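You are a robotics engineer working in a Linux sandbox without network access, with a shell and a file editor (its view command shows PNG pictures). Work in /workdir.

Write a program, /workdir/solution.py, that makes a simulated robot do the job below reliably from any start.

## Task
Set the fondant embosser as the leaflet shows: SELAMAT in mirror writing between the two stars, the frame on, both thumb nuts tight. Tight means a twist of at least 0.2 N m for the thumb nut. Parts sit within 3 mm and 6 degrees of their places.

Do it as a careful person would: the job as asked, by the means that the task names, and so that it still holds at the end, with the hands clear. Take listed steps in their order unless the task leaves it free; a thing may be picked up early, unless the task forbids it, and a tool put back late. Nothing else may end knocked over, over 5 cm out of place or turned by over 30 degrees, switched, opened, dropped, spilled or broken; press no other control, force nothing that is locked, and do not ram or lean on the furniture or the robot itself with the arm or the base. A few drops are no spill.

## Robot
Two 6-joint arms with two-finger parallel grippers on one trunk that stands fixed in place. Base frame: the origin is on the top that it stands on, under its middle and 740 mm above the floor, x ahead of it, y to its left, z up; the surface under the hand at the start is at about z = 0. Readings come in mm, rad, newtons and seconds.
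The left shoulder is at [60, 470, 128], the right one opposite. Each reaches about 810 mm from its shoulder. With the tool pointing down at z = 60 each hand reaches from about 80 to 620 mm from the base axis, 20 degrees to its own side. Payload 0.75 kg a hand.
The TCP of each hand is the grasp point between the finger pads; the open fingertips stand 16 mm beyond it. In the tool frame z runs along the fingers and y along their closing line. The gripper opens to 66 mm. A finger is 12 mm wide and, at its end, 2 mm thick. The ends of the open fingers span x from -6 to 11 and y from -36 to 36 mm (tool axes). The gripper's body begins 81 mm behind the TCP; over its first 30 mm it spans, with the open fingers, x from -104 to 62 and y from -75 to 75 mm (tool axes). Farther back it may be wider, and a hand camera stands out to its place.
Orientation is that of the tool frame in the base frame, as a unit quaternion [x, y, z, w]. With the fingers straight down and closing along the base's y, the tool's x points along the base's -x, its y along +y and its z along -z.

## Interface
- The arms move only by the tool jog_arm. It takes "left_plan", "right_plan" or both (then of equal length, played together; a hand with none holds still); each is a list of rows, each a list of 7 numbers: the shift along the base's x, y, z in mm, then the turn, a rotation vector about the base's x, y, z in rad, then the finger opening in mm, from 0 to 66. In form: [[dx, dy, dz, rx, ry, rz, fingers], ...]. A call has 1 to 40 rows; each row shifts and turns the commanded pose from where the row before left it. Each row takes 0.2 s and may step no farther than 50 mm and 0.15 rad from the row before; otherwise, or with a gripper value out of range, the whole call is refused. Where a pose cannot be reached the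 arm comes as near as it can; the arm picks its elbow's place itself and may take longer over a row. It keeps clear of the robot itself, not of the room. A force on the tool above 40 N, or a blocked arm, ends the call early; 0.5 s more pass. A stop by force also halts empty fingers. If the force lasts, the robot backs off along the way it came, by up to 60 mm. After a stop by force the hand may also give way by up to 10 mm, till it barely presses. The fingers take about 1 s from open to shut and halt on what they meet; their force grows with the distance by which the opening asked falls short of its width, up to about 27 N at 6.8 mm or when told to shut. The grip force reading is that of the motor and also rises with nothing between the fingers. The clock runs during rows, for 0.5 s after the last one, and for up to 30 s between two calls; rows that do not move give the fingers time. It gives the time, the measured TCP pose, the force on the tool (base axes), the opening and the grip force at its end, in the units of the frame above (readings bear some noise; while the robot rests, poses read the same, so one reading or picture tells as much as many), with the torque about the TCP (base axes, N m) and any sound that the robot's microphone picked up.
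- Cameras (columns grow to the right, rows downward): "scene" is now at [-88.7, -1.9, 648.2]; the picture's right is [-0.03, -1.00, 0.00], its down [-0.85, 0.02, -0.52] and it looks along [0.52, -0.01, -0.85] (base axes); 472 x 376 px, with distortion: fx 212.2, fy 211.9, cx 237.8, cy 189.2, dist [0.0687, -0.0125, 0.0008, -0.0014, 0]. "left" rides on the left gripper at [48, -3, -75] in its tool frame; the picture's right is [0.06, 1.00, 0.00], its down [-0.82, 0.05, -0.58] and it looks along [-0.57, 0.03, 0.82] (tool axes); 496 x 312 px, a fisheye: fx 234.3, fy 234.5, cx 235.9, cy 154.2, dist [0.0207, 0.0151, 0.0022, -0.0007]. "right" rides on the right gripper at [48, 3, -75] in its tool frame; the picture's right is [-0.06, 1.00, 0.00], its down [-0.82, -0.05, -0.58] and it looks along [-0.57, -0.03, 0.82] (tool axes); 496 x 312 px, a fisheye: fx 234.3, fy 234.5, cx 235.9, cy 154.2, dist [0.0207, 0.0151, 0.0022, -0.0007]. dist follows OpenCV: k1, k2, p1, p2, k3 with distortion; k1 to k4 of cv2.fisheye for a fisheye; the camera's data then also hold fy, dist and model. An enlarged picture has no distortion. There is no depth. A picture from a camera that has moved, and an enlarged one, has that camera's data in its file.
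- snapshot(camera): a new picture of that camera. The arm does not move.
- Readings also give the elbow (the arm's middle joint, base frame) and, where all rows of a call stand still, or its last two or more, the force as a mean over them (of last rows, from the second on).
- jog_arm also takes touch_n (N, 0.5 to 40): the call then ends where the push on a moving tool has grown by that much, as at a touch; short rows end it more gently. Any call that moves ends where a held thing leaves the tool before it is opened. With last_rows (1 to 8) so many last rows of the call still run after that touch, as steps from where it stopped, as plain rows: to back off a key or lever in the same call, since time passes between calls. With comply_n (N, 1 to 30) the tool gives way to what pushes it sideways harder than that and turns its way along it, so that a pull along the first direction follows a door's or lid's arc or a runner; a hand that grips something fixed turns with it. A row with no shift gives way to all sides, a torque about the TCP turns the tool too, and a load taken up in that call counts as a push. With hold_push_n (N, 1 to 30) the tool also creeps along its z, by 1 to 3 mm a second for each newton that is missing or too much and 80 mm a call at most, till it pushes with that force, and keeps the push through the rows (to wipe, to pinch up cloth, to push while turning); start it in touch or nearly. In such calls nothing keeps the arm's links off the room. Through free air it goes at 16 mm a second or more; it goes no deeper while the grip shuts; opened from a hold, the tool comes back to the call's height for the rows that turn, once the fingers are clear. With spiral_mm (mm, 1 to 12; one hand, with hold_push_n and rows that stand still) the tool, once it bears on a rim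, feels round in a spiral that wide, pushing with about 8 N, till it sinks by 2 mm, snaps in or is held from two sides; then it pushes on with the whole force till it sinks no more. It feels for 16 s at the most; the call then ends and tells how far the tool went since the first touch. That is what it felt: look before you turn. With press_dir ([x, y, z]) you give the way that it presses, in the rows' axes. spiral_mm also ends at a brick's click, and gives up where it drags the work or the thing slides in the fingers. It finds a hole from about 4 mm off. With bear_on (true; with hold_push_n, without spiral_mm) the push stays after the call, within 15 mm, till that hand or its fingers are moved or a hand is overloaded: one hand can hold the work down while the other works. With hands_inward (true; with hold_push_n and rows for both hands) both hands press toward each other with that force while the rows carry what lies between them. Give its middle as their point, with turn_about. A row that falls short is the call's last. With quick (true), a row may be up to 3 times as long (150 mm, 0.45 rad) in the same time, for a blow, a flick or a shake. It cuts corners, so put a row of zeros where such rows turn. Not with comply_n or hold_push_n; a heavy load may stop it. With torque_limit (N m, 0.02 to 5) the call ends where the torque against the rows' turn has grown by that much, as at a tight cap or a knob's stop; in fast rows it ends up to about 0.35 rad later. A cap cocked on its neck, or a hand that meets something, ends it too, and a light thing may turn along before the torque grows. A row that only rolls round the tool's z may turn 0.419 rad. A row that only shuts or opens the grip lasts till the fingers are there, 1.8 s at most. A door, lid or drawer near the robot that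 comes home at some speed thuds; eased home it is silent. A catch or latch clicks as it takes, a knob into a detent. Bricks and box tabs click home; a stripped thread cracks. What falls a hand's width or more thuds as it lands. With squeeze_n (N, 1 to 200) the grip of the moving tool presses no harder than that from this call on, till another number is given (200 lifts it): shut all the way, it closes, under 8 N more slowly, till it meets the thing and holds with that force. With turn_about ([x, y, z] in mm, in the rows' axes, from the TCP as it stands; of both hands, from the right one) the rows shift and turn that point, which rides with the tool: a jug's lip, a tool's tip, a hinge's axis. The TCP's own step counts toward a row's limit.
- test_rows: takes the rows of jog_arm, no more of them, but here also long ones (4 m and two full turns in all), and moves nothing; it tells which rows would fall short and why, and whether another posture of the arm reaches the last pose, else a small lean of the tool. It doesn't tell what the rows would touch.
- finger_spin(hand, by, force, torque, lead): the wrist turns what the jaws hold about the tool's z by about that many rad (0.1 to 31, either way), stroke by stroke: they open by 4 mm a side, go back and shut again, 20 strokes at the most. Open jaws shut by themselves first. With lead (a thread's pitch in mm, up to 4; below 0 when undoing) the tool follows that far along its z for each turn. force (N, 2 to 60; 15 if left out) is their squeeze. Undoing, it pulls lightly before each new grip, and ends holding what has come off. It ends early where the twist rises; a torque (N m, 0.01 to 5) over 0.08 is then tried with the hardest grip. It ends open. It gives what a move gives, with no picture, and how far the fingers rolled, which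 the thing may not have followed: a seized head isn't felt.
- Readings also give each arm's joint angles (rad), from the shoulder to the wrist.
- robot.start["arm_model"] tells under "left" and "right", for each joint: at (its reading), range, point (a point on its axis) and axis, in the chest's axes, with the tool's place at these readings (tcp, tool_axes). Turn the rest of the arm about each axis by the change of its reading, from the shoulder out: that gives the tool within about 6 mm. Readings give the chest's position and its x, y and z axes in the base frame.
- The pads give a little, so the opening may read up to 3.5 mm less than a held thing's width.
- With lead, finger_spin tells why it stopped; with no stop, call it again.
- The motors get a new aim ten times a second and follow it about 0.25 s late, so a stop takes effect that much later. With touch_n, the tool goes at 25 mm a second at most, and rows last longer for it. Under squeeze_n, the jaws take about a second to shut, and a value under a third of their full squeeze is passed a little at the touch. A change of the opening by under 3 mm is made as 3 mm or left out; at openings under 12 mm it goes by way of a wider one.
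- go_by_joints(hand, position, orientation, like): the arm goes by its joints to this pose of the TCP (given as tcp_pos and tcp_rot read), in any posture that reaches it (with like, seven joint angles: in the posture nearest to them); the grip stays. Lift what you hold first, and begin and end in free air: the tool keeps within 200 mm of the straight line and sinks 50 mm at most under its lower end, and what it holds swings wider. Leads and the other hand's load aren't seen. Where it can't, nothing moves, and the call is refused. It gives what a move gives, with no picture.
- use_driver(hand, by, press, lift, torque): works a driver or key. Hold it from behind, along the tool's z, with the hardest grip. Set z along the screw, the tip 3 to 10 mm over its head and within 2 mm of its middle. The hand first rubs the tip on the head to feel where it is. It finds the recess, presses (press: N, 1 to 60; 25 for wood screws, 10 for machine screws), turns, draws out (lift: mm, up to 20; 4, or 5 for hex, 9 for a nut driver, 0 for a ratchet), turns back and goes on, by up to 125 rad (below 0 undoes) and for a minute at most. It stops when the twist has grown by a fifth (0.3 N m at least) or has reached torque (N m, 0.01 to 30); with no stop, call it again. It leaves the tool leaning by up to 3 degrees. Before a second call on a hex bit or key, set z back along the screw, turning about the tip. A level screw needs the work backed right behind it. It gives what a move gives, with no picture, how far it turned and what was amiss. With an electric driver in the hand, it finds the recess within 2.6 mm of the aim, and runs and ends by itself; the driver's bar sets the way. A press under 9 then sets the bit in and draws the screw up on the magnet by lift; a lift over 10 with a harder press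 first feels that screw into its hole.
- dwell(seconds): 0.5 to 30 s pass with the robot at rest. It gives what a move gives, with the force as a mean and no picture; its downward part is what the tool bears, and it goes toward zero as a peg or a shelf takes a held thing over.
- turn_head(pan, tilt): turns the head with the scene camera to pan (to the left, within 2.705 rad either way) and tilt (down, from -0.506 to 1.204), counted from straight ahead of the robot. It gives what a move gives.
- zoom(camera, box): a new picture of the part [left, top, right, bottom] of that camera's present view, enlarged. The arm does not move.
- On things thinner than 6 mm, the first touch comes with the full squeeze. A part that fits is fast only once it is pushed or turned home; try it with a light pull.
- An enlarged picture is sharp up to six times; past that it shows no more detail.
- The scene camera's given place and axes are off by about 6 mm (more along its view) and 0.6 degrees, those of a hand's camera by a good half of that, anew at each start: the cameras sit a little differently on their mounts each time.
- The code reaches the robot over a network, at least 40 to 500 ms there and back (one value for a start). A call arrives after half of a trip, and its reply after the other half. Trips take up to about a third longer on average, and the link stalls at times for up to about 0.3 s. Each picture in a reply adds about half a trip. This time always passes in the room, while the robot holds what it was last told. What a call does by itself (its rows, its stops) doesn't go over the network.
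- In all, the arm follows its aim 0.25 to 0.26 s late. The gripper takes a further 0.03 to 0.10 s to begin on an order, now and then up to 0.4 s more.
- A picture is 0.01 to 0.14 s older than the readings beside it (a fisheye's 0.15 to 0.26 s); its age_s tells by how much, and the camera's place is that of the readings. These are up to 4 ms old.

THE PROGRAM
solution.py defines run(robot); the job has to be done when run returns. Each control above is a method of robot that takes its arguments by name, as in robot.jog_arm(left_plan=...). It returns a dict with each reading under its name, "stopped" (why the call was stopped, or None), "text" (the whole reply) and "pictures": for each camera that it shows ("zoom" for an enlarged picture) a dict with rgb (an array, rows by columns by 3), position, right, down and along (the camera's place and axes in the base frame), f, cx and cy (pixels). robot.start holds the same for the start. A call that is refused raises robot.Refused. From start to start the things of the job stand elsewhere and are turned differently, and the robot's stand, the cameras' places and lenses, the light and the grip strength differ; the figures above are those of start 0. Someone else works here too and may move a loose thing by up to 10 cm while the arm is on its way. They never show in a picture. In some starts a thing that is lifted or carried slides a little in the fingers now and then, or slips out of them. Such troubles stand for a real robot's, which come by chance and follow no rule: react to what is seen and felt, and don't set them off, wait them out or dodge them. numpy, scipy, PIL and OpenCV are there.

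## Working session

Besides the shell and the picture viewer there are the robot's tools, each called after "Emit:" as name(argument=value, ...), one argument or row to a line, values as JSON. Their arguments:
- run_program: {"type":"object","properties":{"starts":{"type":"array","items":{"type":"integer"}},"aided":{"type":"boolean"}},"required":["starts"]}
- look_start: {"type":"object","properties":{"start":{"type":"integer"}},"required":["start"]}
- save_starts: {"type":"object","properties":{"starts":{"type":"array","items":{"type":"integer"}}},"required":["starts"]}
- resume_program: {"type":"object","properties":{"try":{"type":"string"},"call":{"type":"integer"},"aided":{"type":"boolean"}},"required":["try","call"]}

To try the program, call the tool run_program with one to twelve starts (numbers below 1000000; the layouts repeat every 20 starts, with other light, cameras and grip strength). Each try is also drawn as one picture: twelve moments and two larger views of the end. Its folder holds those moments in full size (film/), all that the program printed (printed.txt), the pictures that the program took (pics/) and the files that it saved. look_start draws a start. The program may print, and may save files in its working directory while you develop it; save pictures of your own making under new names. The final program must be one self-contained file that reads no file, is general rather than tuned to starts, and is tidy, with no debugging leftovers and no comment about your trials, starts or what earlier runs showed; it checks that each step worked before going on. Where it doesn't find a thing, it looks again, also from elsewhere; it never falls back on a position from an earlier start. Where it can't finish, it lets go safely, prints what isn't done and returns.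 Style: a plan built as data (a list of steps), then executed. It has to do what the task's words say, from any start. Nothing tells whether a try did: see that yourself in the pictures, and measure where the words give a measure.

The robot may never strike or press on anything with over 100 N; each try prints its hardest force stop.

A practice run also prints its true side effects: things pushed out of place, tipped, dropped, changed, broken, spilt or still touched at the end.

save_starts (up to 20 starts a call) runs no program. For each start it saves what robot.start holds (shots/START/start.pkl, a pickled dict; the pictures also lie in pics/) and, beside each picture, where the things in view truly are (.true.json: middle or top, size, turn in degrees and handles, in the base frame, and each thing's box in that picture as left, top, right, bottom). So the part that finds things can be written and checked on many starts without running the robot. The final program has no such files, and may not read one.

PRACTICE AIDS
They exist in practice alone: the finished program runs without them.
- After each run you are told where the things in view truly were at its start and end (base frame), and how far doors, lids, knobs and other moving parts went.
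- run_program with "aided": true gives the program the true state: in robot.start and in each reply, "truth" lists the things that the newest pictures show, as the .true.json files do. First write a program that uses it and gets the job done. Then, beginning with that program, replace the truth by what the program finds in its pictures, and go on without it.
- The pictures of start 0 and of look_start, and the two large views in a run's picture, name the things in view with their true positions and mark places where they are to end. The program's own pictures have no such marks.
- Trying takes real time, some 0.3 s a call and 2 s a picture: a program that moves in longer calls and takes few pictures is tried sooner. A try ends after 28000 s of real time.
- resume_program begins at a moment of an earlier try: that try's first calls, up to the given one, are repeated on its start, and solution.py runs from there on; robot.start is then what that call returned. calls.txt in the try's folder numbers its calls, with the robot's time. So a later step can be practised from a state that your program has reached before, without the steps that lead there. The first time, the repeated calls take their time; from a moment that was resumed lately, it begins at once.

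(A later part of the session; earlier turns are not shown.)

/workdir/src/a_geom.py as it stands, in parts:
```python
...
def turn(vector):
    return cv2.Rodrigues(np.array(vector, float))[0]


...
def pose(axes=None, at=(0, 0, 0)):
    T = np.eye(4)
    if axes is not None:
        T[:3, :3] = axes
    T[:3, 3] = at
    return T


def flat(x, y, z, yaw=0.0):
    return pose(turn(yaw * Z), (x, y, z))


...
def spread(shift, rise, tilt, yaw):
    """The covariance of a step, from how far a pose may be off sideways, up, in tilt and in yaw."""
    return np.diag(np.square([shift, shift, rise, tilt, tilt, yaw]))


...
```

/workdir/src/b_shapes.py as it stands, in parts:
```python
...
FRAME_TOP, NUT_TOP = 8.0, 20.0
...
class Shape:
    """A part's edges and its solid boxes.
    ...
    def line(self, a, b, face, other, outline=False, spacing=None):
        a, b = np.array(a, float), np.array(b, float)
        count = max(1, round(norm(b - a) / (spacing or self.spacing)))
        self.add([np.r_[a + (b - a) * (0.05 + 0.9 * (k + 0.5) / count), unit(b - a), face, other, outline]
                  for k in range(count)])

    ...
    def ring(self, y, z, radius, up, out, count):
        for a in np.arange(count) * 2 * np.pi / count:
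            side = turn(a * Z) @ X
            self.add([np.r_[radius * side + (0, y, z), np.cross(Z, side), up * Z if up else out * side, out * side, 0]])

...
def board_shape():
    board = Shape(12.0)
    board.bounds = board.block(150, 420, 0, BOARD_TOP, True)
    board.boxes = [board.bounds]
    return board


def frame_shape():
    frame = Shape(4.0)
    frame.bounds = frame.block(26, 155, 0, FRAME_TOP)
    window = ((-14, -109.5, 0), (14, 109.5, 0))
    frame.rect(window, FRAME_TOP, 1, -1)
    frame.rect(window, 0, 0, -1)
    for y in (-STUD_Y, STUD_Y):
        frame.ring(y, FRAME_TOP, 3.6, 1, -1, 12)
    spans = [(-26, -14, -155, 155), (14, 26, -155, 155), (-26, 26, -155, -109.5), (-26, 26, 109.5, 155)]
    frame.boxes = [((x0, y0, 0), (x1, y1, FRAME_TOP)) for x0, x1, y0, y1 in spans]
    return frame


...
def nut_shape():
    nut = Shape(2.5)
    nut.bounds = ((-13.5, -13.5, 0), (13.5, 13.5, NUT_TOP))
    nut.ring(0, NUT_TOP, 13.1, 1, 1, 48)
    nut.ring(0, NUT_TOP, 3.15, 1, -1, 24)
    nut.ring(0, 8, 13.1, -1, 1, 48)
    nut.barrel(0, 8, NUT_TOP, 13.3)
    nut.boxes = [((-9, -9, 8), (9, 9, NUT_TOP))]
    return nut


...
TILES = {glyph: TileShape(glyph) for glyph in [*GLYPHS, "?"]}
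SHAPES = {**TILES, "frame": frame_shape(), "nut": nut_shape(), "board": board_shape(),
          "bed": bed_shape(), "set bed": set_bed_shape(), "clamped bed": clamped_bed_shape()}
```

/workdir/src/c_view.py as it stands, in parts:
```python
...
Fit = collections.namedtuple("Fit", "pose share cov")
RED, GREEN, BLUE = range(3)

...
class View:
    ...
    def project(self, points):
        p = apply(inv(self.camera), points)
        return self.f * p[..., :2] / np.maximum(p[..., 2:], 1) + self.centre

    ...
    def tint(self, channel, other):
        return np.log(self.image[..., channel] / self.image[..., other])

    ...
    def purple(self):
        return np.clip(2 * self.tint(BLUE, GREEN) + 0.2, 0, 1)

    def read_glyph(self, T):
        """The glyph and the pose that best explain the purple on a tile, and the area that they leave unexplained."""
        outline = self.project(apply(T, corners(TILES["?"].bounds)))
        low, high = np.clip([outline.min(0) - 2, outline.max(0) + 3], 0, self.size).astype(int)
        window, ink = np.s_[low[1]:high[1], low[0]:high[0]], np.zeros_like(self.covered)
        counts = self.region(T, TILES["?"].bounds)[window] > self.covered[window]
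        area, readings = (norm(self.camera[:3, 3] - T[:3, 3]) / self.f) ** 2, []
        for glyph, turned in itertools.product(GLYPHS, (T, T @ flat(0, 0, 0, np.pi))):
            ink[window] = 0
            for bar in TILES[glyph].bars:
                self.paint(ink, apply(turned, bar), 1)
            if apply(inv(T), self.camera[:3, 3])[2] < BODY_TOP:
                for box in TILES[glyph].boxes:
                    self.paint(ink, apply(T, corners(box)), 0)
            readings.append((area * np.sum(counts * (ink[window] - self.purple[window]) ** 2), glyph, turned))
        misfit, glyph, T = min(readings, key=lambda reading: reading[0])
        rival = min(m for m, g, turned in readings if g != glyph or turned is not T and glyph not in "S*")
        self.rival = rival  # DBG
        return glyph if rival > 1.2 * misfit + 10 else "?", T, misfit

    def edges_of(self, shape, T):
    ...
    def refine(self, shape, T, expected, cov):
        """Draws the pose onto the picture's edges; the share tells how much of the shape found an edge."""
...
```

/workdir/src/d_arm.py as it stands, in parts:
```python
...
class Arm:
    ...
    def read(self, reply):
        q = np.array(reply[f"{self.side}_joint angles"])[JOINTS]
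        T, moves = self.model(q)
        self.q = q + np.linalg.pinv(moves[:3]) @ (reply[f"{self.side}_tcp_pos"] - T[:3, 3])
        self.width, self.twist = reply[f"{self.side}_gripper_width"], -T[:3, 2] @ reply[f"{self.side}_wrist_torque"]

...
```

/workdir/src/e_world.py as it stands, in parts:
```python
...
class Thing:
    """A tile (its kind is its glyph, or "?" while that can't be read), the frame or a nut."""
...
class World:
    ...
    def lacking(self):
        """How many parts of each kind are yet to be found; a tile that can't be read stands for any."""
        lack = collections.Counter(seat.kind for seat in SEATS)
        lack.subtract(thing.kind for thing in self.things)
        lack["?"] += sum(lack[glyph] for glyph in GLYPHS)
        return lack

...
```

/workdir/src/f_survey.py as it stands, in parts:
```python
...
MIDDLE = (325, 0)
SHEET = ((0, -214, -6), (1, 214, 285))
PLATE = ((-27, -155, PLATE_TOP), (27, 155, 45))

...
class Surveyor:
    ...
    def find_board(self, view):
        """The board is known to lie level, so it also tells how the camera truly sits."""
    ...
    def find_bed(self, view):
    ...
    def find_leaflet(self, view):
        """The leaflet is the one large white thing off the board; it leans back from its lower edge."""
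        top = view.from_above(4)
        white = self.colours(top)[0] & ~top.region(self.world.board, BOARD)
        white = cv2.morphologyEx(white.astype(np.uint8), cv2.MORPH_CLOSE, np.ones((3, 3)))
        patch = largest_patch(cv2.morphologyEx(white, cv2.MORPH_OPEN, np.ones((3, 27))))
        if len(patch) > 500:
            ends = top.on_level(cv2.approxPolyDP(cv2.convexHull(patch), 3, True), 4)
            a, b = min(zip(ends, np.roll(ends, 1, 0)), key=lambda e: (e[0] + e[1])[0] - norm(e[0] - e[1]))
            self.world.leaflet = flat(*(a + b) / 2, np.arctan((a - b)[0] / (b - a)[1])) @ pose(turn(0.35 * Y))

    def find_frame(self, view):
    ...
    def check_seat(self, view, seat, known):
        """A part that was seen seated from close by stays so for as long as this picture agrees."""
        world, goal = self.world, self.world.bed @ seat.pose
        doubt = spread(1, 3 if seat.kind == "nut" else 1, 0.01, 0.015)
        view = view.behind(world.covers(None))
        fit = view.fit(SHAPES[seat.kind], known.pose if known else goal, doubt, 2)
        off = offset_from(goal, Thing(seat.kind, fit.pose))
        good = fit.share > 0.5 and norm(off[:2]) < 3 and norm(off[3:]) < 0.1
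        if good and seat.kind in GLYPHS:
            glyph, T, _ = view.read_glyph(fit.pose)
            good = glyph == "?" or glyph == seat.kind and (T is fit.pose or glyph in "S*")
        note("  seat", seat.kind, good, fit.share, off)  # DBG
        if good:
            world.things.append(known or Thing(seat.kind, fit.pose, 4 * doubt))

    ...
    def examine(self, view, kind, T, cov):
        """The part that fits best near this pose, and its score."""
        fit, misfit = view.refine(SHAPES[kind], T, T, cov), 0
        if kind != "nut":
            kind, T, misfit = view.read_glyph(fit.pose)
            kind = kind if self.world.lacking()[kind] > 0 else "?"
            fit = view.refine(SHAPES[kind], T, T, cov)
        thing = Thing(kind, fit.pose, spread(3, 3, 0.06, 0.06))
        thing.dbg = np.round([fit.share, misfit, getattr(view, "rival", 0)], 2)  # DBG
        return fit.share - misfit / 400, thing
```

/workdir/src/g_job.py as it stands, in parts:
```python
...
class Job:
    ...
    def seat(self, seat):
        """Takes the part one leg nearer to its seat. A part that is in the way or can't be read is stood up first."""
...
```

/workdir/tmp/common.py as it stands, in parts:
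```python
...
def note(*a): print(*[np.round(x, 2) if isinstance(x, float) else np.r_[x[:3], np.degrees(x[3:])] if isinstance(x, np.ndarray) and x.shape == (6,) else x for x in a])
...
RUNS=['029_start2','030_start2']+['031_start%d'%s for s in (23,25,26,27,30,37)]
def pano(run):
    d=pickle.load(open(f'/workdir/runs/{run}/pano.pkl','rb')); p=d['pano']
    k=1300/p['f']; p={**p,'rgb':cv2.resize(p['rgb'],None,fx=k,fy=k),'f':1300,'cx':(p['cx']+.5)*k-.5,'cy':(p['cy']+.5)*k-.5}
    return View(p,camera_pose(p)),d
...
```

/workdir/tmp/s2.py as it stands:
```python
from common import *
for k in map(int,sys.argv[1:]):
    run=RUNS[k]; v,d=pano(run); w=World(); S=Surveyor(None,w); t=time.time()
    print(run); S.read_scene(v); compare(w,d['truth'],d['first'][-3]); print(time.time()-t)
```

View /workdir/tmp/a.png

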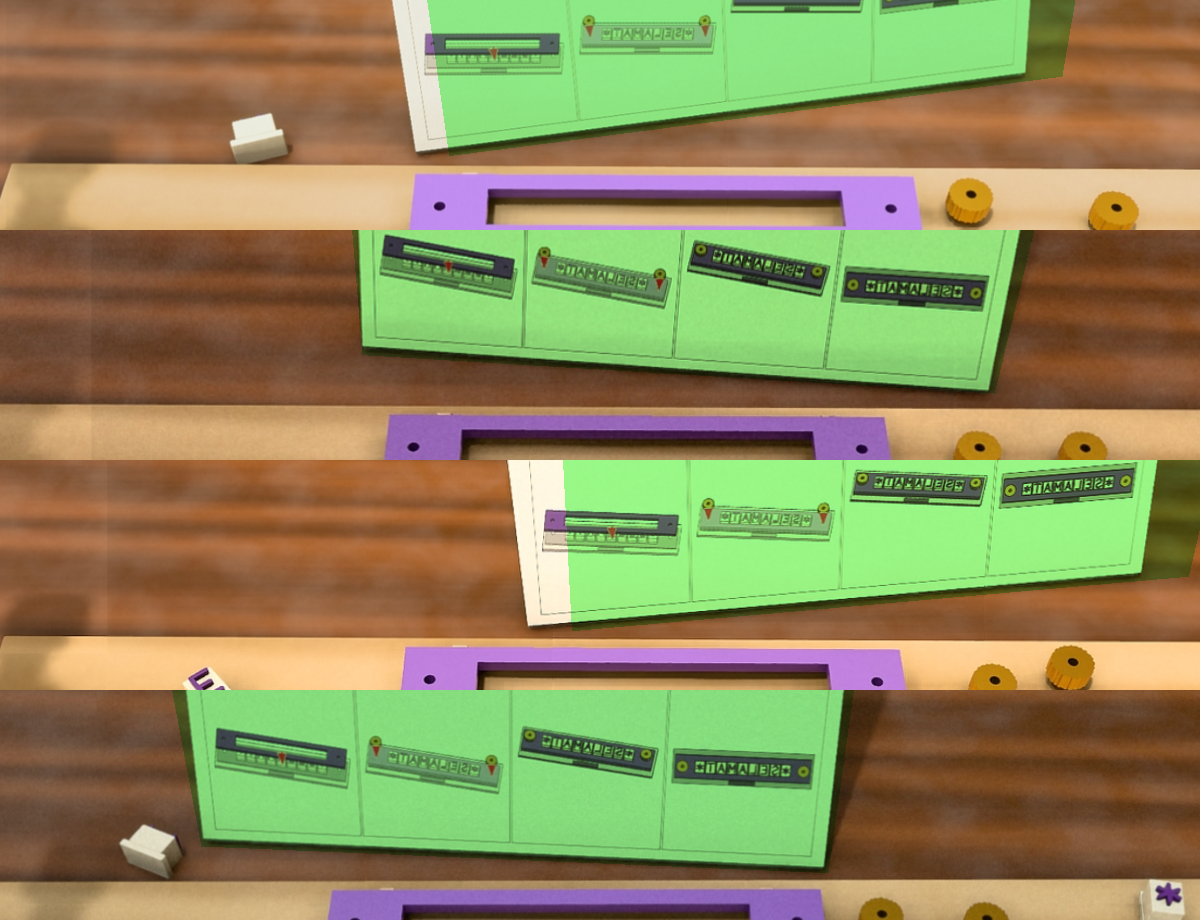

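```bash
cd /workdir && python3 - <<'E'
p='src/b_shapes.py'; s=open(p).read()
s=s.replace('''def frame_shape():''','''def leaflet_shape():
    """The sheet's lower part; the origin is in the middle of its lower edge."""
    sheet = Shape(6.0)
    sheet.bounds = ((0, -212, -4), (1, 212, 285))
    for a, b in (((0, -210, 0), (0, 210, 0)), ((0, -210, 0), (0, -210, 90)), ((0, 210, 0), (0, 210, 90))):
        sheet.line(a, b, -X, -X)
    return sheet


def frame_shape():''',1)
s=s.replace('''"board": board_shape(),
''','''"board": board_shape(), "leaflet": leaflet_shape(),
''')
s=s.replace('''    nut.boxes = [((-9, -9, 8), (9, 9, NUT_TOP))]
''','''    nut.ring(0, 0, 6.5, -1, 1, 24)
    nut.ring(0, 0, 3.15, -1, -1, 24)
    nut.boxes = [((-x, -y, 8), (x, y, NUT_TOP)) for x, y in ((9.2, 9.2), (12, 5), (5, 12))]
''')
open(p,'w').write(s)
p='src/f_survey.py'; s=open(p).read()
s=s.replace('''SHEET = ((0, -214, -6), (1, 214, 285))
''','')
s=s.replace('SHEET','SHAPES["leaflet"].bounds')
s=s.replace('''            self.world.leaflet = flat(*(a + b) / 2, np.arctan((a - b)[0] / (b - a)[1])) @ pose(turn(0.35 * Y))
''','''            T = flat(*(a + b) / 2, np.arctan((a - b)[0] / (b - a)[1])) @ pose(turn(0.35 * Y))
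            self.world.leaflet = view.fit(SHAPES["leaflet"], T, spread(15, 0.5, 0.01, 0.02)).pose
''')
old=s[s.index('        if kind != "nut":\n            kind, T, misfit'):s.index('        thing = Thing(kind, fit.pose, spread(3, 3')]
new='''        if kind != "nut":
            for _ in range(2):
                reading = view.read_glyph(fit.pose)
                fit = view.refine(SHAPES[reading.glyph], reading.pose, reading.pose, cov)
            kind, misfit = reading.glyph if reading.clear and self.world.lacking()[reading.glyph] > 0 else "?", reading.misfit
'''
s=s.replace(old,new)
old=s[s.index('            glyph, T, _ = view.read_glyph'):s.index('        note("  seat"')]
new='''            reading = view.read_glyph(fit.pose)
            same = reading.glyph == seat.kind and (reading.pose is fit.pose or seat.kind in "S*")
            good = same or known is not None and not reading.clear
'''
s=s.replace(old,new)
s=s.replace('''        note("  seat", seat.kind, good, fit.share, off)  # DBG''','''        if fit.share > 0.45: note("  seat", seat.kind, good, fit.share, off)  # DBG''')
open(p,'w').write(s)
p='src/c_view.py'; s=open(p).read()
s=s.replace('''        return glyph if rival > 1.2 * misfit + 10 else "?", T, misfit
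''','''        return Reading(glyph, T, misfit, rival > 1.25 * misfit + 8)
''')
s=s.replace('''RED, GREEN''','''Reading = collections.namedtuple("Reading", "glyph pose misfit clear")
RED, GREEN''')
s=s.replace("np.clip(2 * self.tint(BLUE, GREEN) + 0.2, 0, 1)","np.clip(1.8 * self.tint(BLUE, GREEN) + 0.1, 0, 1)")
open(p,'w').write(s)
E
cd tmp && (python3 s2.py 2 4 6 0 > o1.txt & python3 s2.py 3 5 7 1 > o2.txt; wait); grep -hv peak o1.txt o2.txt
```

```text
031_start23
board 0.81 [324.71 -43.34   0.22   0.05   0.12  -0.44]
bed 0.8 [305.58 -43.22  13.86   0.04  -0.02  -0.45]
frame 0.84 [424.6  -44.09  25.3    0.15  -0.59  -0.32]
  found nut 0.81 7 0.51 [0.81 0.   0.  ]
  found nut 0.82 7 0.21 [0.82 0.   0.  ]
  found ? 0.57613134 44 150.32 [ 0.8  91.21 91.21]
  found ? 0.69526553 15 87.74 [0.7  0.04 0.04]
  found A 0.6308247 44 0.98 [ 0.77 54.79 86.18]
  found * 0.5640286 44 0.52 [  0.7   55.96 132.49]
  found ? 0.567141 44 159.76 [ 0.72 60.28 60.28]
  found ? 0.5209243 44 4.49 [ 0.7  72.19 97.99]
  found L 0.5258232 44 2.06 [  0.7   68.62 171.29]
  found * 0.54615784 44 4.04 [  0.69  58.61 129.93]
  found ? 0.56263894 44 1.98 [ 0.76 79.68 80.93]
  COMPARE 12 things; ['T->? e=[-0.61  3.37 -1.43] dyaw=146 tilt=33+117', 'M->? e=[-2.06 -0.93  1.28] dyaw=-0 tilt=0+4', 'A->? e=[-3.49  1.03 -1.9 ] dyaw=92 tilt=0+160', 'E->? e=[ 0.6  -0.3   0.69] dyaw=-0 tilt=0+2', 'S->? e=[ 2.43 -1.3   0.63] dyaw=0 tilt=90-2']
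49.54849910736084
031_start26
board 0.7 [323.98 -28.65 -10.19   0.19   0.32  -0.13]
bed 0.81 [304.78 -28.89  13.84   0.04  -0.05  -0.11]
  seat frame False 0.46 [-2.12 -0.71 -1.76 -0.2   0.96 -0.21]
frame 0.84 [423.61 -29.02  25.58   0.23  -0.3    0.02]
  found nut 0.79 7 0.61 [0.79 0.   0.  ]
  found nut 0.79 7 0.63 [0.79 0.   0.  ]
  found ? 0.66085404 44 161.26 [ 0.71 21.64 21.64]
  found ? 0.7450409 44 156.16 [0.75 0.   0.  ]
  found ? 0.6897488 44 143.48 [0.69 1.55 1.55]
  found ? 0.6133158 44 37.11 [ 0.68 27.39 31.77]
  found ? 0.5270786 44 1.7 [  0.73  82.92 102.  ]
  found * 0.5457822 44 1.05 [  0.69  58.4  120.11]
  found A 0.6251346 44 2.17 [ 0.78 62.18 97.14]
  found ? 0.5102929 44 4.44 [ 0.71 81.4  84.03]
  found ? 0.48241428 44 0.53 [  0.72  95.27 125.69]
  COMPARE 12 things; ['T->? e=[0.34 2.95 5.22] dyaw=0 tilt=90+53', 'M->? e=[-0.41 -0.37  0.5 ] dyaw=-0 tilt=0+2', 'A->? e=[ 30.75  25.64 -73.12] dyaw=0 tilt=90+66', 'L->? e=[-8.01  3.22 -0.34] dyaw=168 tilt=0+161', 'E->? e=[ 0.81 -0.04  1.21] dyaw=-1 tilt=0+4', 'S->? e=[0.24 0.78 0.37] dyaw=0 tilt=0+1', '*->? e=[-8.06  5.95  8.18] dyaw=5 tilt=0+37']
46.48352766036987
031_start30
board 0.82 [322.49 -37.4   -9.88   0.18  -0.03  -0.17]
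bed 0.81 [303.27 -37.49  13.74   0.03  -0.04  -0.17]
  seat frame False 0.5 [-2.49 -0.58 -2.07  0.03  0.21  0.2 ]
frame 0.84 [422.46 -37.79  25.23   0.2   -0.37  -0.02]
  found nut 0.75 7 0.39 [0.75 0.   0.  ]
  found nut 0.79 7 0.48 [0.79 0.   0.  ]
  found T 0.6688856 44 92.55 [ 0.71 18.22 66.66]
  found ? 0.6333105 44 145.1 [ 0.74 43.33 47.74]
  found M 0.49641788 44 1.72 [  0.69  77.76 115.43]
  found ? 0.6410993 44 0.98 [ 0.72 31.54 38.49]
  found ? 0.6444137 44 153.56 [ 0.83 74.13 74.13]
  found A 0.5913629 44 0.59 [  0.75  64.01 111.58]
  found ? 0.54500246 44 0.49 [ 0.74 78.23 87.41]
  found A 0.5693826 44 1.09 [ 0.72 62.13 92.72]
  found ? 0.57496196 44 3.84 [  0.78  83.55 110.22]
  COMPARE 12 things; ['*->? e=[-2.78 -0.52  2.28] dyaw=-17 tilt=0+154', 'L->? e=[-4.17 -1.3   2.9 ] dyaw=99 tilt=0+145', 'E->? e=[0.83 0.56 0.05] dyaw=-1 tilt=0+0', 'S->? e=[0.74 0.28 1.36] dyaw=-1 tilt=0+4', '*->? e=[-1.35 -0.8   0.47] dyaw=1 tilt=0+1']
44.74986672401428
029_start2
board 0.82 [329.78   7.33  -8.18  -0.41   0.15  -0.08]
bed 0.7 [310.16   7.57  14.22   0.02  -0.06  -0.09]
  seat frame False 0.5 [ 1.89 -0.31  3.16  0.01  0.05 -0.02]
frame 0.84 [428.85   7.27  26.28   0.01  -0.26  -0.06]
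  seat * True 0.77 [-0.32  0.02 -0.06 -0.16 -0.02 -0.4 ]
  seat T True 0.75 [ 0.38 -0.47  0.25  0.01 -0.03 -0.11]
  seat A True 0.71 [ 0.43 -0.53  0.17  0.36 -0.01  0.25]
  seat M True 0.8 [-0.36 -0.54 -0.19 -0.02 -0.06  0.25]
  seat A True 0.79 [-0.08 -0.49  0.01 -0.02 -0.07 -0.1 ]
  seat L True 0.79 [-0.24 -0.18 -0.06  0.13 -0.17 -0.05]
  seat E True 0.8 [-0.02 -0.05  0.12 -0.17 -0.1  -0.38]
  seat S True 0.77 [ 0.08 -0.29  0.25  0.09 -0.03 -0.11]
  seat * True 0.79 [-0.32 -0.21 -0.11  0.21 -0.12  0.02]
  found nut 0.8 7 0.57 [0.8 0.  0. ]
  found nut 0.82 7 0.69 [0.82 0.   0.  ]
  COMPARE 12 things; []
6.651980400085449
031_start25
board 0.72 [322.4  -26.97  -7.49   0.22   0.17  -0.12]
bed 0.8 [303.34 -27.34  13.75   0.03  -0.09  -0.13]
  seat frame False 0.49 [-2.69 -0.79 -1.72 -0.04  0.47  0.11]
frame 0.84 [422.31 -27.35  25.38   0.16  -0.3    0.01]
  found nut 0.79 7 0.39 [0.79 0.   0.  ]
  found nut 0.79 7 0.4 [0.79 0.   0.  ]
  found * 0.59383976 44 1.56 [  0.74  57.47 142.85]
  found ? 0.6502883 44 150.7 [0.65 0.   0.  ]
  found T 0.65634906 44 1.12 [  0.77  46.2  127.04]
  found A 0.64700323 44 0.34 [ 0.78 53.01 87.62]
  found M 0.55141175 44 4.25 [  0.74  75.44 104.31]
  found A 0.63037086 44 31.37 [ 0.73 41.69 96.87]
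  found * 0.62276465 44 1.75 [  0.75  51.46 135.33]
  found ? 0.48612872 44 1.4 [ 0.68 77.34 86.96]
  found S 0.5290805 44 0.6 [  0.71  72.93 121.99]
  COMPARE 12 things; ['L->? e=[-7.74  8.96  1.  ] dyaw=-10 tilt=0+151', 'E->? e=[-0.22  0.37  0.47] dyaw=0 tilt=0+1']
50.1775803565979
031_start27
board 0.75 [331.03 -43.26 -10.13  -0.06  -0.23  -0.52]
bed 0.79 [311.92 -42.89  13.84   0.01  -0.01  -0.56]
frame 0.84 [430.92 -44.    25.31   0.07  -0.59  -0.47]
  found nut 0.8 7 0.72 [0.8 0.  0. ]
  found nut 0.8 7 0.42 [0.8 0.  0. ]
  found ? 0.7452509 44 150.17 [0.75 0.   0.  ]
  found ? 0.7843512 44 159.71 [0.78 0.   0.  ]
  found * 0.49121496 44 2.63 [  0.67  73.48 139.72]
  found T 0.5773267 44 29.84 [  0.71  53.31 117.59]
  found ? 0.46464628 44 0.35 [  0.7   93.17 107.6 ]
  found ? 0.66038615 44 179.39 [ 0.81 59.45 59.45]
  found ? 0.5399381 44 5.6 [ 0.72 70.24 94.69]
  found ? 0.45448512 44 4.09 [  0.69  92.97 119.67]
  found ? 0.5102718 44 6.66 [  0.71  78.38 101.59]
  COMPARE 12 things; ['*->? e=[4.34 1.9  5.14] dyaw=0 tilt=90+60', 'A->? e=[ 1.73 -0.95  1.04] dyaw=-1 tilt=0+6', 'M->? e=[-2.29 -0.39  0.32] dyaw=-1 tilt=0+0', 'A->? e=[-3.75  2.82 -3.  ] dyaw=-79 tilt=0+179', 'L->? e=[3.57 0.81 3.34] dyaw=0 tilt=90+70', 'E->? e=[2.64 0.77 1.72] dyaw=2 tilt=0+7', 'S->? e=[ 3.07 -1.24  0.92] dyaw=-2 tilt=0+4']
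46.92556715011597
031_start37
board 0.81 [325.44  17.31 -23.7   -0.03   0.1    0.12]
bed 0.78 [306.66  17.1   13.65   0.01   0.02   0.08]
  seat frame False 0.47 [-2.21  0.94 -1.47  0.29  0.87  0.08]
frame 0.84 [425.46  17.34  25.29   0.05  -0.53   0.13]
  found nut 0.76 7 0.41 [0.76 0.   0.  ]
  found nut 0.78 7 0.47 [0.78 0.   0.  ]
  found ? 0.7034504 15 88.2 [ 0.73  9.79 11.99]
  found * 0.5390156 44 1.88 [  0.67  52.48 118.02]
  found ? 0.56068945 44 2.86 [ 0.73 67.11 86.13]
  found * 0.6174016 44 2.94 [  0.73  46.97 121.76]
  found A 0.5489734 44 4.45 [ 0.7  60.64 95.05]
  found L 0.6211909 44 2.51 [  0.73  45.31 124.08]
  found A 0.5393721 44 2.06 [ 0.68 58.01 99.54]
  found T 0.6959284 7 1.39 [ 0.79 35.72 97.91]
  found S 0.4562899 44 5.83 [  0.64  74.32 120.44]
  COMPARE 12 things; ['M->? e=[ 0.15 -0.16  1.  ] dyaw=-1 tilt=0+3', 'E->? e=[-1.72  1.07  1.17] dyaw=0 tilt=90-2', 'S->S e=[-2.51 -0.37  1.14] dyaw=-1 tilt=0+6']
40.44852066040039
030_start2
board 0.83 [329.77   7.44  -8.22  -0.43   0.12  -0.11]
bed 0.54 [310.56   7.45  14.35   0.    -0.16  -0.16]
  seat frame False 0.57 [ 2.93  0.72  2.12  0.11 -1.17 -0.05]
frame 0.83 [310.3    4.71  55.74   0.12  -0.44  -0.14]
  seat * False 0.68 [-0.52  0.3  -0.21 -0.01 -0.06 -0.05]
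  seat T False 0.75 [ 0.61 -0.32  0.26  0.09  0.01  0.02]
  seat A True 0.77 [ 0.32 -0.58  0.12  0.11 -0.02  0.29]
  seat M True 0.7 [ 0.13 -0.24 -0.1   0.16 -0.06  0.27]
  seat A True 0.77 [ 0.45 -0.41  0.07  0.05 -0.09 -0.03]
  seat L True 0.77 [ 0.55 -0.24  0.2   0.1   0.07  0.14]
  seat E True 0.79 [ 0.16 -0.16  0.02 -0.16 -0.09 -0.17]
  seat S True 0.76 [ 0.23 -0.29  0.19  0.11 -0.08  0.21]
  seat * False 0.71 [-0.47 -0.19 -0.23  0.11 -0.07  0.08]
  found nut 0.8 7 0.52 [0.8 0.  0. ]
  found nut 0.81 7 0.64 [0.81 0.   0.  ]
  COMPARE 9 things; ['*->A e=[  0.46 -49.4    0.37] dyaw=0 tilt=0+0', 'T->A e=[ -0.54 -24.4    0.37] dyaw=0 tilt=0+0', '*->S e=[ 1.01 24.89  0.44] dyaw=0 tilt=0+0']
7.656212091445923
```

```bash
cd /workdir/tmp && cat > s3.py <<'E'
from common import *
rows=[]
for k in (2,4,5,6):
    v,d=pano(RUNS[k]); w=World(); S=Surveyor(None,w); S.find_board(v); S.find_bed(v)
    off=np.r_[w.bed[:2,3]-d['first'][-3]['centre'][:2],0]; a=[];b=[]
    for t in d['first'][:9]:
        c=v.project(np.array(t['centre'])+off).astype(int); win=np.s_[c[1]-40:c[1]+40,c[0]-40:c[0]+40]
        a.append(cv2.resize(v.rgb[win][...,::-1],(200,200),interpolation=cv2.INTER_CUBIC))
        b.append(cv2.cvtColor(cv2.resize(np.uint8(255*v.purple[win]),(200,200))[:100*2],cv2.COLOR_GRAY2BGR))
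    rows+=[np.hstack(a)]+([np.hstack(b)] if k in(4,) else [])
cv2.imwrite('a.png',np.vstack(rows))
E
python3 s3.py >/dev/null
```

```text
(no output)
```

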